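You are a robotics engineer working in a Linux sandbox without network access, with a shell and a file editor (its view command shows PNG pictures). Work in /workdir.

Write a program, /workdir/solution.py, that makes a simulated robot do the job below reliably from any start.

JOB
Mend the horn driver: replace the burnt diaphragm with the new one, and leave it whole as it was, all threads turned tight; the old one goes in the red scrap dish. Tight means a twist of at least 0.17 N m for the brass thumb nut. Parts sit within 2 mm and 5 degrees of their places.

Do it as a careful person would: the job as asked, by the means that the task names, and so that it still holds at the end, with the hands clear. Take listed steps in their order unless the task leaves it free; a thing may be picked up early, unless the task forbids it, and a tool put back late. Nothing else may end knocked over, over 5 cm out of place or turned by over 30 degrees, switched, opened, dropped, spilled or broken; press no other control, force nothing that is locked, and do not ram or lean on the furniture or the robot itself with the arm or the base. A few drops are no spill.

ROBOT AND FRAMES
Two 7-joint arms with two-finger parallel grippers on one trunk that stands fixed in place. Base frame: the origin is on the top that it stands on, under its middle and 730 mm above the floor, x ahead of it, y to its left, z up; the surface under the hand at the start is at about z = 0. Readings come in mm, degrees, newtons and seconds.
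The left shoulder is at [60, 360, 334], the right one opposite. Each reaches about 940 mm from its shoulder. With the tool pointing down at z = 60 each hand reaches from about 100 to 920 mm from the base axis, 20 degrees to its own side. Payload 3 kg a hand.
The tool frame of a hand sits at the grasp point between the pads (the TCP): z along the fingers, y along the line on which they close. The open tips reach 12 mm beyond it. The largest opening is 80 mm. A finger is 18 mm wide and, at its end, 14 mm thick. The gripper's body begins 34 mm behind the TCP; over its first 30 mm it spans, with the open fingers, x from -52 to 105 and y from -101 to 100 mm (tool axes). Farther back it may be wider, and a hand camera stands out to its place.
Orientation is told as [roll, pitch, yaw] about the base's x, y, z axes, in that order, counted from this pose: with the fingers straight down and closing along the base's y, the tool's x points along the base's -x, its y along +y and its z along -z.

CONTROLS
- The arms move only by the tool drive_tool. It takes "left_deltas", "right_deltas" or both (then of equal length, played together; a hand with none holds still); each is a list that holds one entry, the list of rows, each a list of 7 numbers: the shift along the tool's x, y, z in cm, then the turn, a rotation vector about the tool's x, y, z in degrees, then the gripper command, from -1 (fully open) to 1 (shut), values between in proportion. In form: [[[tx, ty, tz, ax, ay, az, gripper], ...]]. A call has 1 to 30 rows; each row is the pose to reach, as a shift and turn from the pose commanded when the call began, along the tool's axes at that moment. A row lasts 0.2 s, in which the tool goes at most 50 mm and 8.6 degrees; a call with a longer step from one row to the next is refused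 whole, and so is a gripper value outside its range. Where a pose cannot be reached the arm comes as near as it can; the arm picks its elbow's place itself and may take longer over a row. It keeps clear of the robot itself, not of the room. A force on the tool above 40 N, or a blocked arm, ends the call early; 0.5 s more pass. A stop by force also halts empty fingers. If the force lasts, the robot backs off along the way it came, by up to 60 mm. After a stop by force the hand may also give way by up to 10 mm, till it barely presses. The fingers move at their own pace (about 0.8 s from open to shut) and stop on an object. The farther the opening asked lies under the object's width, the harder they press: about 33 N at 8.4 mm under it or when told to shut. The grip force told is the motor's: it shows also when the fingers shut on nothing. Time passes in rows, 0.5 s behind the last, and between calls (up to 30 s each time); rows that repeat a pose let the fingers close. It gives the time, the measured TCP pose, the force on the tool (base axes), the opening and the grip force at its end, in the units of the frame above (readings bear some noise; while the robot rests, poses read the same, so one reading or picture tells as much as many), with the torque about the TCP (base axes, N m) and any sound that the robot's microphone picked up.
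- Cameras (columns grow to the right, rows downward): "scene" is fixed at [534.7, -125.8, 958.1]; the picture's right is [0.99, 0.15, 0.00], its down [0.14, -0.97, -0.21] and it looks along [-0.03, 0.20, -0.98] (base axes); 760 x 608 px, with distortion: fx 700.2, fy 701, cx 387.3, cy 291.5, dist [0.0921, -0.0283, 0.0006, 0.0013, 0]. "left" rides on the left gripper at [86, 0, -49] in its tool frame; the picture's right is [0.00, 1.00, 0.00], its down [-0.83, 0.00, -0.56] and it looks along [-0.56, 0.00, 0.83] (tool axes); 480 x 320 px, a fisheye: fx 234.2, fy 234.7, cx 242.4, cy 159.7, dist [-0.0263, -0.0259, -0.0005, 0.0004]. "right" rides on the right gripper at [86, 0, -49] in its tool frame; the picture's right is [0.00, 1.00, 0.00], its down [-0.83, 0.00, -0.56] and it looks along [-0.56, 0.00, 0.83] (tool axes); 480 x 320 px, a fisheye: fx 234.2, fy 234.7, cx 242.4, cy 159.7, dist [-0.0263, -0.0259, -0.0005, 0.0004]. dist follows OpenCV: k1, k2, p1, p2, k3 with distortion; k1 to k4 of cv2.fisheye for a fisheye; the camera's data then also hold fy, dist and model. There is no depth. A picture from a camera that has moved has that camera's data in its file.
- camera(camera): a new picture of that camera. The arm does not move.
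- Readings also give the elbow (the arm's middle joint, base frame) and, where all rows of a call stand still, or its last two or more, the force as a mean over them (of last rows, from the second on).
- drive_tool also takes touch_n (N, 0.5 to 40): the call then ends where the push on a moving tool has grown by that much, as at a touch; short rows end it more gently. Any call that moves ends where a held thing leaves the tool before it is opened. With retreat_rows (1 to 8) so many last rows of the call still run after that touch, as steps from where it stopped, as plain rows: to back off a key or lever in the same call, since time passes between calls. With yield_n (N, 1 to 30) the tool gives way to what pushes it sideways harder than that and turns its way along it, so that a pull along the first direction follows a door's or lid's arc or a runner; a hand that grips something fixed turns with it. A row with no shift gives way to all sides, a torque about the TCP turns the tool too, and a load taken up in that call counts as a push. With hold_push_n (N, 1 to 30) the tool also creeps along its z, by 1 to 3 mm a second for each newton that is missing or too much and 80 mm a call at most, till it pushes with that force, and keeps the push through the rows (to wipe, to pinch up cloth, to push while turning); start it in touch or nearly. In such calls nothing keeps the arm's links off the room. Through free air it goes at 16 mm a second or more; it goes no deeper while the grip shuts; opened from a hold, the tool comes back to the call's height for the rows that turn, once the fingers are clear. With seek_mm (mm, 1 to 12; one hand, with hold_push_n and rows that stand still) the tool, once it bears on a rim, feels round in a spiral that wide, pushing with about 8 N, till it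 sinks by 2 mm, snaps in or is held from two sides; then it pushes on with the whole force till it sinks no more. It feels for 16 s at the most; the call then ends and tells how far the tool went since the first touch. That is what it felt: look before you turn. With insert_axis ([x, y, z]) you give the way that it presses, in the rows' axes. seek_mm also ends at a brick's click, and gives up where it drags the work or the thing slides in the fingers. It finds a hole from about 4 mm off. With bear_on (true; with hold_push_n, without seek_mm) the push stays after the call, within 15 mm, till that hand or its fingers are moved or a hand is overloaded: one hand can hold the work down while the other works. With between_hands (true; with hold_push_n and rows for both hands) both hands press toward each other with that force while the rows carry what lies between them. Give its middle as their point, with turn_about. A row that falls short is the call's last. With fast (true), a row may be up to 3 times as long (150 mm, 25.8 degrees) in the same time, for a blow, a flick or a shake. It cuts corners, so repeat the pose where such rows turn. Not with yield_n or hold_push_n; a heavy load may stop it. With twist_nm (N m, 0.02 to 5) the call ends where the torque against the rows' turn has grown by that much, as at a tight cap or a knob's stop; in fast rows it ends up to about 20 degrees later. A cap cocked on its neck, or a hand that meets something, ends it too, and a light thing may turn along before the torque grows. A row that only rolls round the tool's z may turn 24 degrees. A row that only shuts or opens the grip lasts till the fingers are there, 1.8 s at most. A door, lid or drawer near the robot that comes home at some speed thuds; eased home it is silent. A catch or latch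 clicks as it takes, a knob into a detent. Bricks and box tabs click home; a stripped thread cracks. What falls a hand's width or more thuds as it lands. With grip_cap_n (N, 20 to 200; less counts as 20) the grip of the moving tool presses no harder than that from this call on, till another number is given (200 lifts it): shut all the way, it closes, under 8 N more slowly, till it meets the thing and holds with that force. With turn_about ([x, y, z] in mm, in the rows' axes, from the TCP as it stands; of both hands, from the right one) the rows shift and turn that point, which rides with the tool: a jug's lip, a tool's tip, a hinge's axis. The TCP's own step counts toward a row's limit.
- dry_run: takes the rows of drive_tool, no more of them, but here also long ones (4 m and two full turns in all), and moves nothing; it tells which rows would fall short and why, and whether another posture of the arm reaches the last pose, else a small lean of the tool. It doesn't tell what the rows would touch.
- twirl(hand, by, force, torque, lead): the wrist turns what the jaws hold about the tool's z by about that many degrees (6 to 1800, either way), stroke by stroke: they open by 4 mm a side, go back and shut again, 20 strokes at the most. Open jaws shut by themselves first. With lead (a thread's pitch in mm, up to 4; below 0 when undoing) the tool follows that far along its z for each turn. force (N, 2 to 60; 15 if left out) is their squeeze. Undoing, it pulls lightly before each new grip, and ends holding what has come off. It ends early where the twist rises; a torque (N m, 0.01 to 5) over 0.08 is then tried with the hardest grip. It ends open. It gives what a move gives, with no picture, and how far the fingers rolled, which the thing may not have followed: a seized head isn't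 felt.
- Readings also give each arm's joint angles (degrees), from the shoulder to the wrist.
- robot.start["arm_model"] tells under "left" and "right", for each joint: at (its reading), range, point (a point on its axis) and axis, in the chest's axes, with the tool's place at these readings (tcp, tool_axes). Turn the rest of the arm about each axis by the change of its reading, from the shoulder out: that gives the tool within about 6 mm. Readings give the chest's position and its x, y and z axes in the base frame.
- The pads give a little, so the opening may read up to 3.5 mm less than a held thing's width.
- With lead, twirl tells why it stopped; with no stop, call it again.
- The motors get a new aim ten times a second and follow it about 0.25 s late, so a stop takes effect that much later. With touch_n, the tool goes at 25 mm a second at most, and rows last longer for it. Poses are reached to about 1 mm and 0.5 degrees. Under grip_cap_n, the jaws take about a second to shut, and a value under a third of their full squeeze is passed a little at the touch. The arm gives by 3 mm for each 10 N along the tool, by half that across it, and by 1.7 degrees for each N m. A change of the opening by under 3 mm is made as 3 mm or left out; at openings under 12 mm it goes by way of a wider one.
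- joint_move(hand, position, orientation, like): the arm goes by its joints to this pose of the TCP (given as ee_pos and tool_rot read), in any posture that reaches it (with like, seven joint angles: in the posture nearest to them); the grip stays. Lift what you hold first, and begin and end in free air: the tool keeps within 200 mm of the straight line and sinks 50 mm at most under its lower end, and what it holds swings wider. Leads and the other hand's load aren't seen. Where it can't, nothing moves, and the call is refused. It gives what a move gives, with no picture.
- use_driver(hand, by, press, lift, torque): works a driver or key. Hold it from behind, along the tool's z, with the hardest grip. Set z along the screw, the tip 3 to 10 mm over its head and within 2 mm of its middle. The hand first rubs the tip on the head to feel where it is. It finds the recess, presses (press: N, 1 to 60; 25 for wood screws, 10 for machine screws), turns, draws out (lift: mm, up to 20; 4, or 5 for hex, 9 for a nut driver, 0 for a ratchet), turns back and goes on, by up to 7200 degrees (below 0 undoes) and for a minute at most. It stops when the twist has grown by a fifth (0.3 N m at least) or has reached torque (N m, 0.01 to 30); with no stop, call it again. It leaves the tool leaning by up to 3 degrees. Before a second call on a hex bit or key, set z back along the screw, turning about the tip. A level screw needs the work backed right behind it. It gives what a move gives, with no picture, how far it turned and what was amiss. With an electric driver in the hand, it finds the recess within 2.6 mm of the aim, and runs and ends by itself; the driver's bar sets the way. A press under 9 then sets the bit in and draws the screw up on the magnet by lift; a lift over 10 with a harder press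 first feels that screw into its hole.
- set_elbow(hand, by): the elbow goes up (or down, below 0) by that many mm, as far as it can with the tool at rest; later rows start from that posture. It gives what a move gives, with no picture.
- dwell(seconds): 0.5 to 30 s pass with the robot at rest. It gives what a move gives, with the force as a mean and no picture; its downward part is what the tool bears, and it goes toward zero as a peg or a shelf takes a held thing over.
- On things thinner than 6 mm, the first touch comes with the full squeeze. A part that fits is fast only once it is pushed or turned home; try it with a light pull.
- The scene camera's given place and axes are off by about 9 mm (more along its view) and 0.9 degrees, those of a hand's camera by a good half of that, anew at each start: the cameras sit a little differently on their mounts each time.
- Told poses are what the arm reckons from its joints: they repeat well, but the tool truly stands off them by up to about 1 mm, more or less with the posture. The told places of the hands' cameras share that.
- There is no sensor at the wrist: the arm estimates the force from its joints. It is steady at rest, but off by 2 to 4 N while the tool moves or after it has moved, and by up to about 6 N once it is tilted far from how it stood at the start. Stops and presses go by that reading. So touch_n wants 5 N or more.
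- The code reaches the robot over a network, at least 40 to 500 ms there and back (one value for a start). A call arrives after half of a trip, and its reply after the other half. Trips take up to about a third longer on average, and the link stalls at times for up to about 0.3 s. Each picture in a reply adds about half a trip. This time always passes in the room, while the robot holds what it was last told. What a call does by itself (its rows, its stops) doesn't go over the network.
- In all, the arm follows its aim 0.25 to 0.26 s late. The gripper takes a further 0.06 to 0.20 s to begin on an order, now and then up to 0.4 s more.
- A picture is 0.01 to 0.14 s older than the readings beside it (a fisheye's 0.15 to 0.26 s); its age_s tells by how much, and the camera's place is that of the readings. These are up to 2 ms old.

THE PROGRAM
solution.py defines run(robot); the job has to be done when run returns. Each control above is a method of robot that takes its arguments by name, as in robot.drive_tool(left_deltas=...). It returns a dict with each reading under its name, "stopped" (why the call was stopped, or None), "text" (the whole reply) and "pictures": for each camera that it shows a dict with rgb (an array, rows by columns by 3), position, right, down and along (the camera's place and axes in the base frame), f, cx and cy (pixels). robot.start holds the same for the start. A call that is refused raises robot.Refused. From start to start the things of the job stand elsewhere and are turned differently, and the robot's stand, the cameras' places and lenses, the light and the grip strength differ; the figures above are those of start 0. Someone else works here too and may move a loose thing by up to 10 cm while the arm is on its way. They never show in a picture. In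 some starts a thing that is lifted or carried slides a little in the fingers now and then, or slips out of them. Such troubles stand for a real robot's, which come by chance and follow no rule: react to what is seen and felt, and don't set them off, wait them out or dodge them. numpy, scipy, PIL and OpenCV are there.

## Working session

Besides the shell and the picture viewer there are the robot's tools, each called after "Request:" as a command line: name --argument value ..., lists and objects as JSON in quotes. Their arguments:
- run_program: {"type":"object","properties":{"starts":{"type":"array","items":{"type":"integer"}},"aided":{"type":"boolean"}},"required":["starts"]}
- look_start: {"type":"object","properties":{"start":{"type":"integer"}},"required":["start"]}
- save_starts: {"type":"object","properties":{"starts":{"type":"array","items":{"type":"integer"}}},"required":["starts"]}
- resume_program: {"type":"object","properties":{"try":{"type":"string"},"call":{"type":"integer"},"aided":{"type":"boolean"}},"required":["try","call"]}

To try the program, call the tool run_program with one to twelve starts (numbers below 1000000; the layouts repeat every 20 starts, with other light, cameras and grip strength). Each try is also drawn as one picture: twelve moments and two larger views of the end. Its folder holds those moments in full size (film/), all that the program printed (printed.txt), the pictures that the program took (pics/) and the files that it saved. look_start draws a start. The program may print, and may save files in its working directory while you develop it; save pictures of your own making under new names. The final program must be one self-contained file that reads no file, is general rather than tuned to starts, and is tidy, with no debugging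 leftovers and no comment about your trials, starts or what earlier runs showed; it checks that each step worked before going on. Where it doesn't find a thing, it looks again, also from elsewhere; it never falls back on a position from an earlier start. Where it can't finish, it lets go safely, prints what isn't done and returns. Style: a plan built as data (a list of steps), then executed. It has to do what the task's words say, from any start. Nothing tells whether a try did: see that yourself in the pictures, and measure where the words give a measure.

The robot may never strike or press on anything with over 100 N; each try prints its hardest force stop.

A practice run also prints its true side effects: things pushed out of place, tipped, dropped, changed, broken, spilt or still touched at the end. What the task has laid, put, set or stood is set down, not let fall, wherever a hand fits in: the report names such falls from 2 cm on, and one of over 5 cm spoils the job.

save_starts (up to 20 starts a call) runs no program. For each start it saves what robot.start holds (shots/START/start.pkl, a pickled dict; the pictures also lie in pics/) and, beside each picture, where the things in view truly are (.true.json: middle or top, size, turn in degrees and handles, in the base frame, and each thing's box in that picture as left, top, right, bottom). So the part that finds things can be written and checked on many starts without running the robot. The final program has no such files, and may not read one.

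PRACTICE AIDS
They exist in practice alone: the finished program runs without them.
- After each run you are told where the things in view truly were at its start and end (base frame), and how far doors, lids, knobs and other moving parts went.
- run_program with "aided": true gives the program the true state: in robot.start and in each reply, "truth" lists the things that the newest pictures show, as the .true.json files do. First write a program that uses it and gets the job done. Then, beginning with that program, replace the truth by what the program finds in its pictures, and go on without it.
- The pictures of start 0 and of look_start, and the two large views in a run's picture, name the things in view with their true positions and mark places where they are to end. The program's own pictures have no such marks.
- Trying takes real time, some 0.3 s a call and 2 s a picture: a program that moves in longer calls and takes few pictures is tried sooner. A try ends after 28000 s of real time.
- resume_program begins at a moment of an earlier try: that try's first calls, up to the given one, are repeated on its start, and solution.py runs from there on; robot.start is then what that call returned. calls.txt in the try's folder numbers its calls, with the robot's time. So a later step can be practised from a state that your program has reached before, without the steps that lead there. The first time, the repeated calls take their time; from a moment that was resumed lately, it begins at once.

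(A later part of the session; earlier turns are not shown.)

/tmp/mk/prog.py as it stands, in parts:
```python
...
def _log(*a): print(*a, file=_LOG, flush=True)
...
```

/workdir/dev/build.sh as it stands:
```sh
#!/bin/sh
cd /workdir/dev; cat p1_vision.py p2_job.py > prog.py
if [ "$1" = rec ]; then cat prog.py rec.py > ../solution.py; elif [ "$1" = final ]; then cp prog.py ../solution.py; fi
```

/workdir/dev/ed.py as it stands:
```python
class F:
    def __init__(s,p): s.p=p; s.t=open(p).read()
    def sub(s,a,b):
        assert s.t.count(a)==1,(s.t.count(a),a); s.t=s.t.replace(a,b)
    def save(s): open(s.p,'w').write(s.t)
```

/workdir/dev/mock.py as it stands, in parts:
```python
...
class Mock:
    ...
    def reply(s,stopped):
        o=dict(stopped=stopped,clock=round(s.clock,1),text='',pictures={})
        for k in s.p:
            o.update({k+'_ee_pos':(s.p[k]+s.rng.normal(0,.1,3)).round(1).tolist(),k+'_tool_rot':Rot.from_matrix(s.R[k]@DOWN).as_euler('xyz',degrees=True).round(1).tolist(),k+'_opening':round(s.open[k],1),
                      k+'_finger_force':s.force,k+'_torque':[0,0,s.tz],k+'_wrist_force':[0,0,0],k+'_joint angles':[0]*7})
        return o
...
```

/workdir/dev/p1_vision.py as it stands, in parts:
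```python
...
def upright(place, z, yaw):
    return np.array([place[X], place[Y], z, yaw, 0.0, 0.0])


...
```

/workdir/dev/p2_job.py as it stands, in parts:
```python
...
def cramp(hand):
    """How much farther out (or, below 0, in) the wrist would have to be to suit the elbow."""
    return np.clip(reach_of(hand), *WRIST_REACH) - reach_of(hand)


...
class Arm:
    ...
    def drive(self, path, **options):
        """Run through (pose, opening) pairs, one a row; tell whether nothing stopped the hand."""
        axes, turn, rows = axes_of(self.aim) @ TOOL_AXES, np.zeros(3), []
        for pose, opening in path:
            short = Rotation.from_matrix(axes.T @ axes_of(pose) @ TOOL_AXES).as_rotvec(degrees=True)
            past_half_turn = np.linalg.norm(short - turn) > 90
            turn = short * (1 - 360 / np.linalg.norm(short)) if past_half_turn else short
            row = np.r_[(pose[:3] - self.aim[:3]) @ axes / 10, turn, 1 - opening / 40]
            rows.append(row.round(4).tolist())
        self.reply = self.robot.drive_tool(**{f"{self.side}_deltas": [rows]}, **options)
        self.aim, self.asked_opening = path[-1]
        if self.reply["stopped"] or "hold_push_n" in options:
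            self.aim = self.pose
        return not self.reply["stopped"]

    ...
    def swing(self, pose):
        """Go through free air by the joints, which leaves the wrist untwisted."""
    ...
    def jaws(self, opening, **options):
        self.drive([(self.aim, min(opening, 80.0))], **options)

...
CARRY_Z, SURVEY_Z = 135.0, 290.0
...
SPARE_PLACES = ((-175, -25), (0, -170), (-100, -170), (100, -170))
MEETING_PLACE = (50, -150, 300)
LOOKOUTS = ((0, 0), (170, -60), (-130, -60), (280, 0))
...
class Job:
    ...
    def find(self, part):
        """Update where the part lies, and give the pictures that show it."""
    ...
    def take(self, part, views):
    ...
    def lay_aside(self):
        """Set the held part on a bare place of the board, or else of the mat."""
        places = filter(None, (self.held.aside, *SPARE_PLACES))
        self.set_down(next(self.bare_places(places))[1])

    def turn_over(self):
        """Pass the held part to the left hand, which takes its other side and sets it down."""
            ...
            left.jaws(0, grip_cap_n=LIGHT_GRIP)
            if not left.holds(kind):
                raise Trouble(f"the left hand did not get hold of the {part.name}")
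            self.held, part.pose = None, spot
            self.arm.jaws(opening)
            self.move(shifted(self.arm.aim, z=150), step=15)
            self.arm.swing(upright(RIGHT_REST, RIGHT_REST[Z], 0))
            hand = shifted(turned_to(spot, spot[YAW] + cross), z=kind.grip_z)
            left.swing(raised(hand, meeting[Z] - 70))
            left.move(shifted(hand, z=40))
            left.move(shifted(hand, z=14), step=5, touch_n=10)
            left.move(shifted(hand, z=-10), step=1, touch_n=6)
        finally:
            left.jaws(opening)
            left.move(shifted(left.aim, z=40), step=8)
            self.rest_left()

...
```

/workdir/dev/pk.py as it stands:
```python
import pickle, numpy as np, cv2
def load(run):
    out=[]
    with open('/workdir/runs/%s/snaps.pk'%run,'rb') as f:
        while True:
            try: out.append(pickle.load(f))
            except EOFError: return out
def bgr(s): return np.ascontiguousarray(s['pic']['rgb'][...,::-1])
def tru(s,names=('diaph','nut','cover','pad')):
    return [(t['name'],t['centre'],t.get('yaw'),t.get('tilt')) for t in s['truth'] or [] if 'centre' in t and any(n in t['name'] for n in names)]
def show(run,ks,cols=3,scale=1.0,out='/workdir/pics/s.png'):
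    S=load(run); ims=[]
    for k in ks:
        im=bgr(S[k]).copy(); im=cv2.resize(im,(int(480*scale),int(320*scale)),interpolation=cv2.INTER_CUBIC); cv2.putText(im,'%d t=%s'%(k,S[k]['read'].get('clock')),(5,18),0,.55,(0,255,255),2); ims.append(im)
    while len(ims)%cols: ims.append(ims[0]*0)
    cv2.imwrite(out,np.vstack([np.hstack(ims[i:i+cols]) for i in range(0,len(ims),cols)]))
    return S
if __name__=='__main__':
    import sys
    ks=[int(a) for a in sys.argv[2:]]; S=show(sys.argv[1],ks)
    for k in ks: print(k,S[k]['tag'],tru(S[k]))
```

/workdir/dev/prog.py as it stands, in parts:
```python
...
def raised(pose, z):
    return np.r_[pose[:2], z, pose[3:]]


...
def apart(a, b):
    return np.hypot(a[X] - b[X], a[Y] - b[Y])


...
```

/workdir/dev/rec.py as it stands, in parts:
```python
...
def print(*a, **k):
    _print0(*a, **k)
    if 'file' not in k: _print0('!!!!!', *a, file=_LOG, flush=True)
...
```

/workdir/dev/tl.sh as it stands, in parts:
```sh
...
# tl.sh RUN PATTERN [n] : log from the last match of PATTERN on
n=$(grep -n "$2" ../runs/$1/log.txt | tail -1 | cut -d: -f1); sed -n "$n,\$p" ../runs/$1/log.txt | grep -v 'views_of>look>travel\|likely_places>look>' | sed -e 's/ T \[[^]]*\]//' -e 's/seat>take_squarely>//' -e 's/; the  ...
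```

```bash
cd /workdir/dev; cat > t52.py <<'E'
import pk,sys,glob,os
for run in sys.argv[1:]:
    S=pk.load(run); last=None
    for s in S:
        for t in s['truth'] or []:
            if 'leaf' in t['name']:
                c=(tuple(t.get('centre',t.get('top',()))),t.get('yaw'))
                if c!=last: print(run,s['k'],s['call'],s['tag'],c); last=c
E
python3 t52.py $(ls ../runs | grep '^021_\|^018_')
```

```text
018_start20 1 7 survey>look>snap ((293.0, 289.0, 133.0), 41.0)
018_start21 1 7 survey>look>snap ((272.0, 269.0, 133.0), 52.0)
018_start21 129 625 seat>take_squarely>_find>find>search>views_of>look>snap ((276.0, 247.0, 133.0), 50.0)
018_start22 0 5 survey ((296.0, 298.0, 133.0), 34.0)
018_start23 1 7 survey>look>snap ((247.0, 231.0, 133.0), 33.0)
018_start24 1 7 survey>look>snap ((227.0, 229.0, 133.0), 40.0)
018_start25 1 7 survey>look>snap ((232.0, 254.0, 133.0), 43.0)
018_start26 1 7 survey>look>snap ((201.0, 219.0, 133.0), 45.0)
018_start27 1 7 survey>look>snap ((272.0, 261.0, 133.0), 58.0)
018_start28 1 7 survey>look>snap ((264.0, 284.0, 133.0), 53.0)
018_start29 1 7 survey>look>snap ((260.0, 276.0, 133.0), 46.0)
018_start30 1 7 survey>look>snap ((187.0, 195.0, 133.0), 44.0)
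018_start31 1 7 survey>look>snap ((280.0, 283.0, 133.0), 54.0)
021_start20 1 7 survey>look>snap ((293.0, 289.0, 133.0), 41.0)
021_start21 1 7 survey>look>snap ((272.0, 269.0, 133.0), 52.0)
021_start22 0 5 survey ((296.0, 298.0, 133.0), 34.0)
021_start23 1 7 survey>look>snap ((247.0, 231.0, 133.0), 33.0)
021_start24 1 7 survey>look>snap ((227.0, 229.0, 133.0), 40.0)
021_start25 1 7 survey>look>snap ((232.0, 254.0, 133.0), 43.0)
021_start26 1 7 survey>look>snap ((201.0, 219.0, 133.0), 45.0)
021_start27 1 7 survey>look>snap ((272.0, 261.0, 133.0), 58.0)
021_start27 57 275 seat>take_squarely>_find>find>search>views_of>look>snap ((272.0, 257.0, 133.0), 58.0)
021_start28 1 7 survey>look>snap ((264.0, 284.0, 133.0), 53.0)
021_start29 1 7 survey>look>snap ((260.0, 276.0, 133.0), 46.0)
021_start30 1 7 survey>look>snap ((187.0, 195.0, 133.0), 44.0)
021_start31 1 7 survey>look>snap ((280.0, 283.0, 133.0), 54.0)
```

```bash
cd /workdir/dev; sed -n '295,322p' ../runs/021_start27/log.txt | sed -e 's/ T \[[^]]*\]//' -e 's/; the commanded pose.*//' -e 's/_move>move>move/mv/' -e 's/_find>find>search/F/' -e 's/seat>take_squarely>//'| cut -c1-230; echo; awk '$1>=600 && $1<=625' ../runs/018_start21/log.txt | sed -e 's/ T \[[^]]*\]//' -e 's/; the commanded pose.*//' -e 's/_move>move>move/mv/' -e 's/_find>find>search/F/' -e 's/seat>take_squarely>//'| cut -c1-230; python3 - <<'E'
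import pickle
s=pickle.load(open('/workdir/shots/7/start.pkl','rb'))
for k in ('left_ee_pos','left_elbow','left_joint angles'): print(k,s[k])
import json,glob
for t in json.load(open(glob.glob('/workdir/shots/7/pics/*scene*.true.json')[0])) if isinstance(json.load(open(glob.glob('/workdir/shots/7/pics/*scene*.true.json')[0])),list) else json.load(open(glob.glob('/workdir/shots/7/pics/*scene*.true.json')[0])).items():
    print(str(t)[:260])
E
```

```text
248 t 547.6 take>jaws 1 {'grip_cap_n': 21.0} [349.5, -97.0, 24.0] [0.3, 0.1, 45.0] F [0.8, 0.7, 1.3] op 34.0 9.7 j [148, 74, 28, -55]  
249 t 549.0 take>mv 4 {'touch_n': 15} [349.5, -97.2, 31.9] [0.1, 0.3, 45.0] F [-0.4, -0.1, 1.2] op 29.0 20.0 j [148, 72, 28, -53]  
250 t 551.2 take>rise>mv 8  [349.4, -96.8, 135.8] [0.0, 0.4, 45.1] F [0.5, -0.7, 0.4] op 29.0 19.1 j [154, 48, 37, -37]  
251 t 552.3 turn_over>bare_places>look_before>look>travel>mv 2  [331.3, -112.8, 135.9] [0.0, 0.3, 45.1] F [1.1, 0.6, 0.4] op 29.0 19.3 j [158, 50, 37, -38]  
252 PIC 56 turn_over>bare_places>look_before>look>snap
253 t 555.3 turn_over>travel>mv 11  [558.0, -63.4, 299.9] [0.2, 0.3, 0.2] F [0.7, 0.2, -0.6] op 29.0 19.4 j [112, 39, 69, 4]  
254 joint_move REFUSED it found no way there; nothing moved
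255 t 559.6 turn_over>swing>move 18  [558.8, -63.8, 300.3] [89.6, 45.3, -0.4] F [1.4, 0.0, 0.9] op 29.0 19.4 j [130, 110, 100, -4]  
256 t 563.0 turn_over>move 14  [558.1, 104.6, 419.5] [0.1, 0.1, -0.1] F [2.2, -0.7, 0.5] op 55.9 0.1 j [106, 0, 74, 27]  
257 t 566.7 turn_over>swing joint_move left [559.1, 104.6, 298.9] [-90.6, -44.7, 0.1] op 55.9 j [-69.8, 82.0, 87.0, 136.0, 20.9, 25.9, -63.8] None
258 t 568.4 turn_over>move 5  [559.7, -11.7, 299.9] [-90.6, -44.7, 0.3] F [0.2, 0.7, 1.3] op 55.9 0.1 j [130, 22, 12, -65]  
259 t 571.7 turn_over>move 13 {'touch_n': 12} [559.7, -46.5, 299.7] [-90.6, -44.6, 0.4] F [-1.4, -1.1, 0.9] op 55.9 0.0 j [127, 21, 9, -65]  
260 t 573.4 turn_over>jaws 1 {'grip_cap_n': 21.0} [559.7, -46.4, 299.6] [-90.6, -44.7, 0.4] F [-1.6, -1.4, 0.9] op 38.4 16.5 j [127, 21, 9, -65]  
261 t 574.6 turn_over>jaws 1  [558.7, -63.2, 300.1] [90.2, 45.4, 0.1] F [-0.6, -0.8, 0.6] op 56.1 0.1 j [130, 111, 100, -4]  
262 t 577.6 turn_over>mv 12  [558.8, -212.8, 300.2] [90.2, 45.4, 0.1] F [0.7, 0.6, 1.6] op 56.1 0.1 j [130, 98, 115, -7]  
263 t 581.5 turn_over>swing joint_move right [480.0, -479.6, 299.8] [0.3, 0.0, 0.0] op 56.1 j [-19.9, -16.9, 3.8, 142.0, 1.7, 54.9, -17.3] None
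264 t 585.4 turn_over>swing joint_move left [309.4, -133.8, 230.5] [0.2, 0.0, -45.1] op 29.0 j [31.0, 9.6, 32.8, 124.2, -7.3, 48.0, 23.3] None
265 t 587.4 turn_over>move 7  [309.3, -134.4, 64.7] [-0.1, -0.2, -45.1] F [1.2, 0.0, 1.0] op 29.0 18.8 j [125, -22, 29, 33]  
266 t 589.4 turn_over>move 7 {'touch_n': 10} [310.0, -133.8, 38.9] [-0.1, -0.1, -45.1] F [1.8, -1.3, 0.4] op 29.0 18.5 j [124, -24, 26, 35]  
267 t 593.9 turn_over>move 20 {'touch_n': 6} [310.0, -135.2, 23.5] [-0.1, -0.2, -45.1] F [1.0, -0.5, 2.4] op 29.0 18.6 j [123, -25, 25, 36] STOP stopped in row 19 (left hand): the force on the tool changed by as much as was asked
268 t 595.1 turn_over>jaws 1  [310.0, -135.2, 23.4] [-0.1, -0.2, -45.1] F [1.1, -0.5, 2.1] op 55.9 0.0 j [123, -25, 25, 36]  
269 t 597.2 turn_over>move 7  [309.6, -134.7, 63.4] [-0.1, -0.2, -45.1] F [2.5, -0.6, 1.8] op 55.9 0.1 j [125, -22, 28, 33]  
270 t 600.4 turn_over>rest_left>move 13  [310.7, -134.6, 420.0] [-0.1, -0.2, -45.1] F [2.8, -0.9, 1.0] op 55.9 0.1 j [107, 1, 74, 17]  
271 t 605.1 turn_over>rest_left>move 20  [503.6, 424.1, 420.2] [-0.1, 0.3, -4.3] F [-0.3, 0.0, -0.1] op 55.9 0.1 j [127, -4, 74, -10]  
272 t 606.4 turn_over>rest_left>move 3  [522.0, 479.5, 419.7] [-0.1, 0.3, -0.1] F [-0.1, -0.2, 0.8] op 55.9 0.1 j [122, -4, 73, -12]  
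273 t 611.0 F>views_of>look>travel>mv 20  [298.7, -159.7, 147.3] [5.9, -0.9, 149.9] F [0.9, 0.4, 1.5] op 80.0 0.0 j [168, 2, 34, -111]  
274 t 612.2 F>views_of>look>travel>mv 3  [281.2, -127.0, 131.7] [6.2, -2.6, 164.5] F [1.9, -0.4, 0.6] op 80.0 0.1 j [166, 2, 32, -120]  
275 PIC 57 F>views_of>look>snap

600 t 1277.8 take>mv 4 {'touch_n': 15} [401.1, -136.5, 31.8] [0.0, 0.0, 44.1] F [1.9, 0.5, -1.7] op 23.8 20.3 j [152, -7, 9, -6]  
601 t 1280.0 take>rise>mv 8  [401.4, -136.5, 135.3] [0.0, 0.0, 44.1] F [0.6, 1.0, -1.5] op 23.8 19.7 j [155, 0, 26, -11]  
602 t 1281.4 turn_over>bare_places>look_before>look>travel>mv 4  [332.0, -110.2, 134.6] [0.0, 0.0, 44.1] F [1.6, 0.1, -0.5] op 23.8 19.2 j [162, 4, 24, -4]  
603 PIC 128 turn_over>bare_places>look_before>look>snap
604 t 1284.5 turn_over>travel>mv 11  [558.2, -63.7, 299.9] [-0.3, -0.2, -0.2] F [0.6, 0.3, 0.4] op 23.8 19.6 j [114, -2, 58, 32]  
605 t 1287.7 turn_over>swing joint_move right [557.9, -64.7, 300.5] [90.0, 44.9, 0.0] op 23.8 j [-52.5, 32.6, 69.8, 128.9, 81.9, 57.7, -7.9] None
606 t 1291.1 turn_over>move 14  [556.6, 98.9, 419.0] [0.1, 0.0, 0.0] F [1.2, 0.5, -1.6] op 39.9 0.1 j [106, 0, 74, 28]  
607 t 1294.8 turn_over>swing joint_move left [557.0, 99.5, 301.2] [-89.4, -45.2, -0.2] op 39.9 j [-69.6, 84.2, 87.4, 137.0, 15.2, 23.3, -59.7] None
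608 t 1296.5 turn_over>move 5  [556.6, -15.8, 301.7] [-90.3, -44.8, 0.1] F [0.8, 3.1, -1.5] op 39.9 0.1 j [131, 16, 11, -60]  
609 t 1299.7 turn_over>move 13 {'touch_n': 12} [556.4, -50.7, 301.9] [-90.3, -44.8, 0.2] F [2.2, 3.9, -0.3] op 39.9 0.0 j [128, 15, 8, -60]  
610 t 1301.5 turn_over>jaws 1 {'grip_cap_n': 21.0} [558.2, -50.2, 300.9] [-90.6, -44.8, 0.3] F [5.3, 2.1, -2.0] op 23.8 19.8 j [128, 15, 8, -61]  
611 t 1303.0 turn_over>jaws 1  [556.4, -63.6, 301.0] [90.3, 44.9, 0.5] F [-1.5, 3.6, 0.1] op 40.9 0.0 j [129, 82, 58, -8]  
612 t 1306.0 turn_over>mv 12  [558.2, -214.8, 299.9] [90.1, 45.0, 0.1] F [-1.4, 2.8, 1.1] op 40.9 0.1 j [131, 70, 75, -4]  
613 t 1309.5 turn_over>swing joint_move right [479.9, -479.8, 299.8] [-0.1, -0.1, -0.2] op 40.9 j [7.7, -18.4, -22.9, 142.0, -8.6, 55.2, -8.9] None
614 t 1313.2 turn_over>swing joint_move left [309.5, -132.5, 230.5] [0.1, 0.2, -45.6] op 23.8 j [31.8, 9.4, 31.9, 124.3, -6.7, 48.1, 22.2] None
615 t 1315.3 turn_over>move 7  [310.1, -133.5, 63.5] [-0.1, -0.1, -45.6] F [1.6, 1.3, -1.5] op 23.8 20.0 j [125, -23, 29, 33]  
616 t 1317.3 turn_over>move 7 {'touch_n': 10} [309.6, -133.5, 37.7] [-0.1, 0.0, -45.6] F [2.2, 1.8, -0.9] op 23.8 19.8 j [124, -25, 26, 35]  
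617 t 1321.8 turn_over>move 20 {'touch_n': 6} [309.9, -133.9, 22.3] [-0.1, 0.0, -45.6] F [1.2, 1.1, 0.3] op 23.8 19.8 j [123, -26, 25, 36] STOP stopped in row 19 (left hand): the force on the tool changed by as much as was asked
618 t 1322.8 turn_over>jaws 1  [309.9, -134.0, 22.3] [-0.1, 0.0, -45.6] F [1.4, 0.8, -0.2] op 39.9 0.0 j [123, -26, 25, 36]  
619 t 1324.8 turn_over>move 7  [310.2, -133.6, 62.3] [-0.1, 0.0, -45.6] F [0.9, 1.7, -0.4] op 39.9 0.1 j [125, -23, 29, 33]  
620 t 1328.0 turn_over>rest_left>move 13  [308.9, -132.5, 420.5] [-0.1, -0.2, -45.6] F [1.2, 1.2, 0.0] op 39.9 0.1 j [108, 1, 74, 16]  
621 t 1332.7 turn_over>rest_left>move 20  [500.4, 426.1, 419.4] [-0.4, 0.1, -4.1] F [0.4, 0.3, -0.6] op 39.9 0.1 j [127, -3, 73, -10]  
622 t 1333.9 turn_over>rest_left>move 3  [519.2, 481.7, 419.0] [-0.3, -0.1, 0.1] F [2.0, 1.4, -0.4] op 39.9 0.0 j [122, -3, 73, -12]  
623 t 1338.5 F>views_of>look>travel>mv 20  [298.6, -156.9, 150.1] [5.3, -1.2, 149.7] F [1.6, 0.7, 0.3] op 79.8 0.0 j [168, -11, 35, -102]  
624 t 1339.8 F>views_of>look>travel>mv 3  [281.5, -124.2, 135.5] [5.5, -2.7, 164.4] F [0.3, -0.4, 0.4] op 79.8 0.1 j [166, -8, 32, -112]  
625 PIC 129 F>views_of>look>snap
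left_ee_pos [564.7, 294.2, 299.5]
left_elbow [117.1, 351.1, 655.1]
left_joint angles [4.5, -4.5, 2.9, 128.9, 0.3, 55.6, 7.3]
('time_s', 0.0)
('things', [{'name': 'new diaphragm', 'centre': [598.0, -10.0, 9.0], 'size': [44.0, 44.0, 17.0], 'yaw': -20.0, 'tilt': 0, 'foot_top_z': [0.0, 17.0], 'box': [378, 325, 408, 355]}, {'name': 'driver cover', 'centre': [417.0, 7.0, 67.0], 'size': [96.0, 54.0, 24.0]
```

```bash
cd /workdir/dev; cat > t53.py <<'E'
import pickle,numpy as np,json,glob
from scipy.spatial.transform import Rotation as R
np.set_printoptions(precision=0,suppress=True,linewidth=170)
s=pickle.load(open('/workdir/shots/7/start.pkl','rb'))
m=s['arm_model']['left']; print(m.keys() if isinstance(m,dict) else type(m))
J=m['joints']
for j in J: print(j)
def fk(q):
    pts=[np.array(j['point'],float) for j in J]+[np.array(m['tcp'],float)]; ax=[np.array(j['axis'],float) for j in J]
    for i,j in enumerate(J):
        r=R.from_rotvec(ax[i]*np.radians(q[i]-j['at']))
        for k in range(i+1,len(pts)): pts[k]=pts[i]+r.apply(pts[k]-pts[i])
        for k in range(i+1,len(ax)): ax[k]=r.apply(ax[k])
    return np.array(pts)+(0,0,334)
print(fk([-69.8, 82.0, 87.0, 136.0, 20.9, 25.9, -63.8])); print(fk([31.0, 9.6, 32.8, 124.2, -7.3, 48.0, 23.3]))
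for t in json.load(open(glob.glob('/workdir/shots/7/pics/*scene*.true.json')[0]))['things']:
    if 'leaf' in t['name']: print(t)
E
python3 t53.py; cat mkexp.py; ls x*.py; cat x4.py | head -50
```

```text
dict_keys(['at', 'range', 'point', 'axis', 'slides', 'tcp', 'tool_axes'])
# mkexp.py RUN K scenario.py : solution.py = program + recorder + state of snap K + scenario(job)
import sys,pk,t10,prog as G,numpy as np
run,k,sc=sys.argv[1],int(sys.argv[2]),sys.argv[3]
S,V=t10.views(run); s=S[k]
tall=G.tall_things([V[i] for i in range(2,7)],s['driver'])
L=lambda p:None if p is None else np.round(p,3).tolist()
src=open('prog.py').read()+open('rec.py').read()+'''
def _restore(robot):
    job=Job(robot); robot.job=job
    job.camera.mount=np.array(%r); job.driver=np.array(%r); job.tall=np.array(%r).reshape(-1,3)
    job.camera.mat=np.array(%r)
    for n,p in %r.items(): job.parts[n].pose=None if p is None else np.array(p)
    return job
'''%(L(s['mount']),L(s['driver']),np.round(tall).tolist(),L(V[k].camera.mat),{n:L(p) for n,p in s['parts'].items()})+open(sc).read()+'''
def run(robot):
    try: scenario(_restore(_Rec(robot)))
    except Exception: _log(_tb.format_exc()); raise
'''
open('../solution.py','w').write(src); print('call of snap',s['call'])
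x1.py
x2.py
x3.py
x4.py
def scenario(job):
    arm=job.arm; R=job.robot
    def J(tag): _log('  JJ',tag,_r(arm.pose),arm.read('joint angles'),arm.read('elbow'))
    def jm(pose,like=True):
        a=Rotation.from_matrix(axes_of(pose)).as_euler('xyz',degrees=True).tolist()
        try:
            arm.reply=R.joint_move(hand='right',position=pose[:3].tolist(),orientation=a,**(dict(like=EASY) if like else {})); arm.aim=arm.pose; J('jm ok'); return True
        except R.Refused as e:
            _log('  REFUSED',_r(pose),like,e); return False
    def elbow(by):
        arm.reply=R.set_elbow(hand='right',by=by); arm.aim=arm.pose; J('elbow %d'%by); _log(arm.reply['text'][:150])
    EASY=[72.3,-18.5,-46.5,135.3,-15.7,58.5,35.6]
    home=upright((380,-43),135,45)
    def trip(g):
        arm.move(raised(g,135)); J('over'); arm.move(g,step=10,touch_n=10); J('down'); arm.move(raised(g,135),step=15); J('up')
    def back():
        arm.move(home); J('home?')
        if abs(arm.read('joint angles')[4])>100:
            arm.aim=arm.pose
            for z in (135,200,260,350):
                for p in ((380,-43),(480,-100)):
                    if jm(upright(p,z,45)): 
                        arm.move(home); return
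            jm(upright((480,-100),260,45),False)
    J('start'); arm.asked_opening=56
    g=pose_of(np.array([357.4,-73.2,45]),Rotation.from_euler('xyz',[0,-20,75],degrees=True).as_matrix())
    trip(g); back()
    arm.move(home); elbow(-200); trip(g); back()
    g2=pitched(upright((350,-65),50,45),-33)
    arm.move(home); elbow(-200); trip(g2); back()
    arm.move(home); elbow(300); trip(g2); back()
    r=R.dry_run(right_deltas=[[[0,0,8,0,30,0,0],[0,0,8,0,60,0,0]]]); _log({k:v for k,v in r.items() if k!='pictures'})Traceback (most recent call last):
  File "/workdir/dev/t53.py", line 6, in <module>
    J=m['joints']
      ~^^^^^^^^^^
KeyError: 'joints'
```

```bash
cd /workdir/dev; cat > t53.py <<'E'
import pickle,numpy as np,json,glob
from scipy.spatial.transform import Rotation as R
np.set_printoptions(precision=0,suppress=True,linewidth=170)
s=pickle.load(open('/workdir/shots/7/start.pkl','rb'))
def fk(q,side='left'):
    m=s['arm_model'][side]
    pts=[np.array(p,float) for p in m['point']]+[np.array(m['tcp'],float)]; ax=[np.array(a,float) for a in m['axis']]
    for i in range(7):
        r=R.from_rotvec(ax[i]*np.radians(q[i]-m['at'][i]))
        for k in range(i+1,len(pts)): pts[k]=pts[i]+r.apply(pts[k]-pts[i])
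        for k in range(i+1,len(ax)): ax[k]=r.apply(ax[k])
    return np.array(pts)+(0,0,334)
if __name__=='__main__':
  print(s['arm_model']['left']['range'],s['arm_model']['right']['range'])
  print(fk([-69.8, 82.0, 87.0, 136.0, 20.9, 25.9, -63.8])); print(fk([31.0, 9.6, 32.8, 124.2, -7.3, 48.0, 23.3]))
  for t in json.load(open(glob.glob('/workdir/shots/7/pics/*scene*.true.json')[0]))['things']:
    print(t)
E
python3 t53.py; grep -h 'turn_over>swing\|joint_move REF' ../runs/02[01]*/log.txt ../runs/018*/log.txt | grep -v 'right \[4[78]\|left \[3[01]' | cut -c1-200 | sed 's/.*turn_over>//' | head -70
```

```text
[[-164.0, 164.0], [-99.0, 99.0], [-164.0, 164.0], [6.0, 174.0], [-164.0, 164.0], [-33.0, 179.0], [-209.0, 119.0]] [[-164.0, 164.0], [-99.0, 99.0], [-164.0, 164.0], [6.0, 174.0], [-164.0, 164.0], [-33.0, 179.0], [-209.0, 119.0]]
[[ 60. 360. 334.]
 [ 60. 360. 334.]
 [168. 654. 378.]
 [246. 626. 374.]
 [477. 312. 326.]
 [477. 312. 326.]
 [560. 204. 298.]
 [559. 104. 299.]]
[[  60.  360.  334.]
 [  60.  360.  334.]
 [ 105.  333.  646.]
 [ 141.  259.  634.]
 [ 277.  -52.  438.]
 [ 277.  -52.  438.]
 [ 310. -134.  330.]
 [ 310. -134.  230.]]
{'name': 'new diaphragm', 'centre': [598.0, -10.0, 9.0], 'size': [44.0, 44.0, 17.0], 'yaw': -20.0, 'tilt': 0, 'foot_top_z': [0.0, 17.0], 'box': [378, 325, 408, 355]}
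{'name': 'driver cover', 'centre': [417.0, 7.0, 67.0], 'size': [96.0, 54.0, 24.0], 'yaw': 45.0, 'tilt': 0, 'foot_top_z': [55.0, 79.0], 'box': [293, 215, 356, 255]}
{'name': 'brass thumb nut', 'centre': [390.0, -21.0, 86.0], 'size': [25.0, 25.0, 14.0], 'yaw': 45.0, 'tilt': 0, 'foot_top_z': [79.0, 93.0], 'box': [286, 220, 304, 238]}
{'name': 'brass thumb nut', 'centre': [445.0, 35.0, 86.0], 'size': [25.0, 25.0, 14.0], 'yaw': 45.0, 'tilt': 0, 'foot_top_z': [79.0, 93.0], 'box': [339, 224, 358, 243]}
{'name': 'red scrap dish', 'top': [575.0, 158.0, 13.0], 'size': [84.0, 120.0], 'yaw': 45.0}
{'name': 'red scrap dish', 'centre': [575.0, 158.0, 20.0], 'size': [95.0, 130.0, 22.0], 'yaw': 45.0, 'tilt': 0, 'foot_top_z': [9.0, 31.0], 'box': [433, 214, 501, 302]}
{'name': 'horn driver leaflet', 'centre': [272.0, 261.0, 133.0], 'size': [420.0, 193.0, 265.0], 'yaw': 58.0, 'tilt': 0, 'foot_top_z': [0.0, 265.0], 'box': [221, -29, 539, 155]}
{'name': 'orange cloth', 'centre': [491.0, 519.0, 19.0], 'corners': [[408.0, 569.0, 8.0], [391.0, 534.0, 1.0], [582.0, 476.0, 1.0], [563.0, 558.0, 1.0]], 'top_z': 60.0, 'own_corners': [[582.0, 476.0, 1.0], [563.0, 558.0, 1.0], [447.0, 513.0, 23.0], [507.0, 464.0, 1.0]], 'lies_open': 0.22, 'box': [562, 25, 651, 141]}
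{'name': 'horn driver magnet', 'centre': [417.0, 7.0, 51.0], 'size': [104.0, 104.0, 83.0], 'yaw': 45.0, 'tilt': 0, 'foot_top_z': [9.0, 92.0], 'box': [291, 206, 363, 280]}
{'name': 'driver repair board', 'centre': [421.0, 4.0, 8.0], 'size': [550.0, 220.0, 16.0], 'yaw': 45.0, 'tilt': 0, 'foot_top_z': [0.0, 16.0], 'box': [146, 167, 507, 334]}
454 joint_move REFUSED it found no way there; nothing moved
swing>move 18  [558.4, -65.0, 300.9] [89.7, 45.3, 0.1] F [-1.1, 0.1, 1.2] T [-0.07, -0.13, -0.67] op 24.1 19.3 j [130, 110, 100, -4]  
swing joint_move left [557.3, 100.2, 300.8] [-90.5, -44.7, 0.6] op 40.0 j [-69.3, 80.0, 87.5, 136.3, 25.7, 25.2, -67.0] None
444 joint_move REFUSED it found no way there; nothing moved
swing>move 18  [560.0, -67.3, 299.7] [90.1, 44.9, -0.1] F [0.2, -0.8, -1.3] T [0.01, 0.53, -0.13] op 24.2 21.6 j [130, 111, 101, -4]  
swing joint_move left [560.7, 96.7, 299.3] [-90.1, -45.0, -0.4] op 40.0 j [-68.6, 84.6, 87.0, 135.7, 15.1, 24.4, -59.8] None
254 joint_move REFUSED it found no way there; nothing moved
swing>move 18  [558.8, -63.8, 300.3] [89.6, 45.3, -0.4] F [1.4, 0.0, 0.9] T [-0.13, 0.2, 0.08] op 29.0 19.4 j [130, 110, 100, -4]  
swing joint_move left [559.1, 104.6, 298.9] [-90.6, -44.7, 0.1] op 55.9 j [-69.8, 82.0, 87.0, 136.0, 20.9, 25.9, -63.8] None
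swing joint_move right [557.9, -64.7, 300.5] [90.0, 44.9, 0.0] op 23.8 j [-52.5, 32.6, 69.8, 128.9, 81.9, 57.7, -7.9] None
swing joint_move left [557.0, 99.5, 301.2] [-89.4, -45.2, -0.2] op 39.9 j [-69.6, 84.2, 87.4, 137.0, 15.2, 23.3, -59.7] None
```

```bash
cd /workdir/dev; cat > /tmp/e.py <<'E'
from ed import F
j=F('p2_job.py')
j.sub('''        if self.reply["stopped"] or "hold_push_n" in options:
''','''        fell_short = apart(self.pose, self.aim) > 2.5
        if self.reply["stopped"] or fell_short or "hold_push_n" in options:
''')
j.sub('MEETING_PLACE = (50, -150, 300)','MEETING_PLACE = (50, -150, 370)')
j.sub('left.swing(raised(hand, meeting[Z] - 70))','left.swing(raised(hand, SURVEY_Z))')
j.save()
E
PYTHONPATH=. python3 /tmp/e.py; ./build.sh; awk 'length>100' prog.py; cat > x5.py <<'E'
def scenario(job):
    part=job.parts['felt pad']; part.dropped=True; part.upturned=True
    job.held=part; job.hold=np.array(HOLD)
    job.turn_over()
    views=job.find(part)
    job.take(part,views)
    job.turn_over()
    views=job.find(part)
    job.take(part,views)
    job.lay_aside()
    job.find(part)
    for t in job.robot.truth: _log(t['name'],t.get('centre'),t.get('yaw'),t.get('tilt'))
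E
python3 - <<'E'
import pk
s=pk.load('021_start27')[56]; print(s['held'],s['call'])
open('x5.py','a').write('\nHOLD=%r\n'%s['held'][1].round(2).tolist())
E
python3 mkexp.py 021_start27 56 x5.py
```

```text
                    on_leaflet = any(apart(spot, point) < 6 and point[Z] > 40 for point in self.tall)
('felt pad', array([  0.16716826,   0.        , -17.53944582,   0.        ,
         0.        ,  -0.10000046])) 252
call of snap 252
```

Request:
resume_program --try "021_start27" --call 252 --aided true

```text
start 27: the program crashed; ended at 554 s after 1 calls; force stops 0; side effects: none; picture: runs/022_start27/film.png
truly, at the start (base frame, mm): new diaphragm middle [598.0, -10.0, 9.0], turned -20.0 degrees; driver cover middle [417.0, 7.0, 67.0], turned 45.0 degrees; brass thumb nut middle [390.0, -21.0, 86.0], turned 45.0 degrees; brass thumb nut middle [445.0, 35.0, 86.0], turned 45.0 degrees; red scrap dish top [575.0, 158.0, 13.0], turned 45.0 degrees; red scrap dish middle [575.0, 158.0, 20.0], turned 45.0 degrees; orange cloth middle [492.0, 518.0, 19.0], its own corners [[582.0, 475.0, 1.0], [563.0, 558.0, 1.0], [448.0, 513.0, 23.0], [507.0, 464.0, 1.0]], 22% lying open; horn driver leaflet middle [272.0, 261.0, 133.0], turned 58.0 degrees; horn driver magnet middle [417.0, 7.0, 51.0], turned 45.0 degrees
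truly, at the end (base frame, mm): new diaphragm middle [417.0, 8.0, 58.0], turned 55.0 degrees; felt pad middle [332.0, -111.0, 15.0], turned -54.0 degrees; driver cover middle [261.0, -113.0, 21.0], turned 45.0 degrees; brass thumb nut middle [369.0, -165.0, 16.0], turned -60.0 degrees; brass thumb nut middle [400.0, -137.0, 16.0], turned -72.0 degrees; burnt diaphragm middle [575.0, 157.0, 22.0], turned 44.0 degrees; red scrap dish top [575.0, 158.0, 13.0], turned 45.0 degrees; horn driver magnet middle [417.0, 7.0, 51.0], turned 45.0 degrees; driver repair board middle [420.0, 3.0, 8.0], turned 45.0 degrees; horn driver leaflet middle [272.0, 261.0, 133.0], turned 58.0 degrees; red scrap dish middle [575.0, 158.0, 20.0], turned 45.0 degrees; orange cloth middle [492.0, 518.0, 19.0], its own corners [[582.0, 475.0, 1.0], [563.0, 558.0, 1.0], [448.0, 513.0, 23.0], [507.0, 464.0, 1.0]], 22% lying open
Traceback (most recent call last):
  File "solution.py", line 1624, in run
    try: scenario(_restore(_Rec(robot)))
         ~~~~~~~~^^^^^^^^^^^^^^^^^^^^^^^
  File "solution.py", line 1611, in scenario
    job.turn_over()
    ~~~~~~~~~~~~~^^
  File "solution.py", line 1224, in turn_over
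    spot, _ = next(self.bare_places(SPARE_PLACES))
              ~~~~^^^^^^^^^^^^^^^^^^^^^^^^^^^^^^^^
  File "solution.py", line 1210, in bare_places
    view = self.look_before(hand)
  File "solution.py", line 893, in look_before
    return self.look(eased(shifted(upright(hand, CARRY_Z, hand[YAW]), x=30)))
           ~~~~~~~~~^^^^^^^^^^^^^^^^^^^^^^^^^^^^^^^^^^^^^^^^^^^^^^^^^^^^^^^^^
  File "solution.py", line 888, in look
    self.travel(hand)
    ~~~~~~~~~~~^^^^^^
  File "solution.py", line 843, in travel
    arrived = self.move(raised(pose, max(pose[Z], CARRY_Z)))
  File "solution.py", line 824, in move
    self.check_held()
    ~~~~~~~~~~~~~~~^^
  File "solution.py", line 833, in check_held
    raise Trouble(f"the {part.name} slipped out of the fingers")
<run_path>.Trouble: the felt pad slipped out of the fingers
```

```bash
cd /workdir/dev; cat > /tmp/e.py <<'E'
from ed import F
j=F('p2_job.py')
j.sub('''                    on_leaflet = any(apart(spot, point) < 6 and point[Z] > 40 for point in self.tall)
                    new = all(apart(spot, old) > 15 for old in tried)
                    if new and not on_leaflet and abs(cramp(spot)) < 70:
''','''                    hidden = any(apart(spot, top) < 6 and top[Z] > 40 for top in self.tall)
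                    new = all(apart(spot, old) > 15 for old in tried)
                    if new and not hidden and abs(cramp(spot)) < 70:
''')
j.save()
E
PYTHONPATH=. python3 /tmp/e.py; ./build.sh; cat > x5.py <<'E'
def scenario(job):
    part=job.parts['felt pad']; part.dropped=True
    job.parts['cover'].pose=upright((261,-113),9,45)
    part.pose=upright((332,-111),9,45)
    job.arm.jaws(80)
    job.take(part,job.find(part))
    job.turn_over()
    views=job.find(part)
    job.take(part,views)
    job.turn_over()
    views=job.find(part)
    job.take(part,views)
    job.lay_aside()
    job.find(part)
    part=job.parts['cover']; part.dropped=True
    job.take(part,job.find(part))
    job.turn_over()
    job.find(part)
    for t in job.robot.truth: _log(t['name'],t.get('centre'),t.get('yaw'),t.get('tilt'))
E
python3 mkexp.py 021_start27 56 x5.py
```

```text
call of snap 252
```

Request:
resume_program --try "021_start27" --call 252 --aided true

```text
start 27: the program ran to its end; ended at 858 s after 138 calls; force stops 0; side effects: none; picture: runs/023_start27/film.png
truly, at the start (base frame, mm): new diaphragm middle [598.0, -10.0, 9.0], turned -20.0 degrees; driver cover middle [417.0, 7.0, 67.0], turned 45.0 degrees; brass thumb nut middle [390.0, -21.0, 86.0], turned 45.0 degrees; brass thumb nut middle [445.0, 35.0, 86.0], turned 45.0 degrees; red scrap dish top [575.0, 158.0, 13.0], turned 45.0 degrees; red scrap dish middle [575.0, 158.0, 20.0], turned 45.0 degrees; orange cloth middle [492.0, 518.0, 19.0], its own corners [[582.0, 475.0, 1.0], [563.0, 558.0, 1.0], [448.0, 513.0, 23.0], [507.0, 464.0, 1.0]], 22% lying open; horn driver leaflet middle [272.0, 261.0, 133.0], turned 58.0 degrees; horn driver magnet middle [417.0, 7.0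, 51.0], turned 45.0 degrees
truly, at the end (base frame, mm):
```

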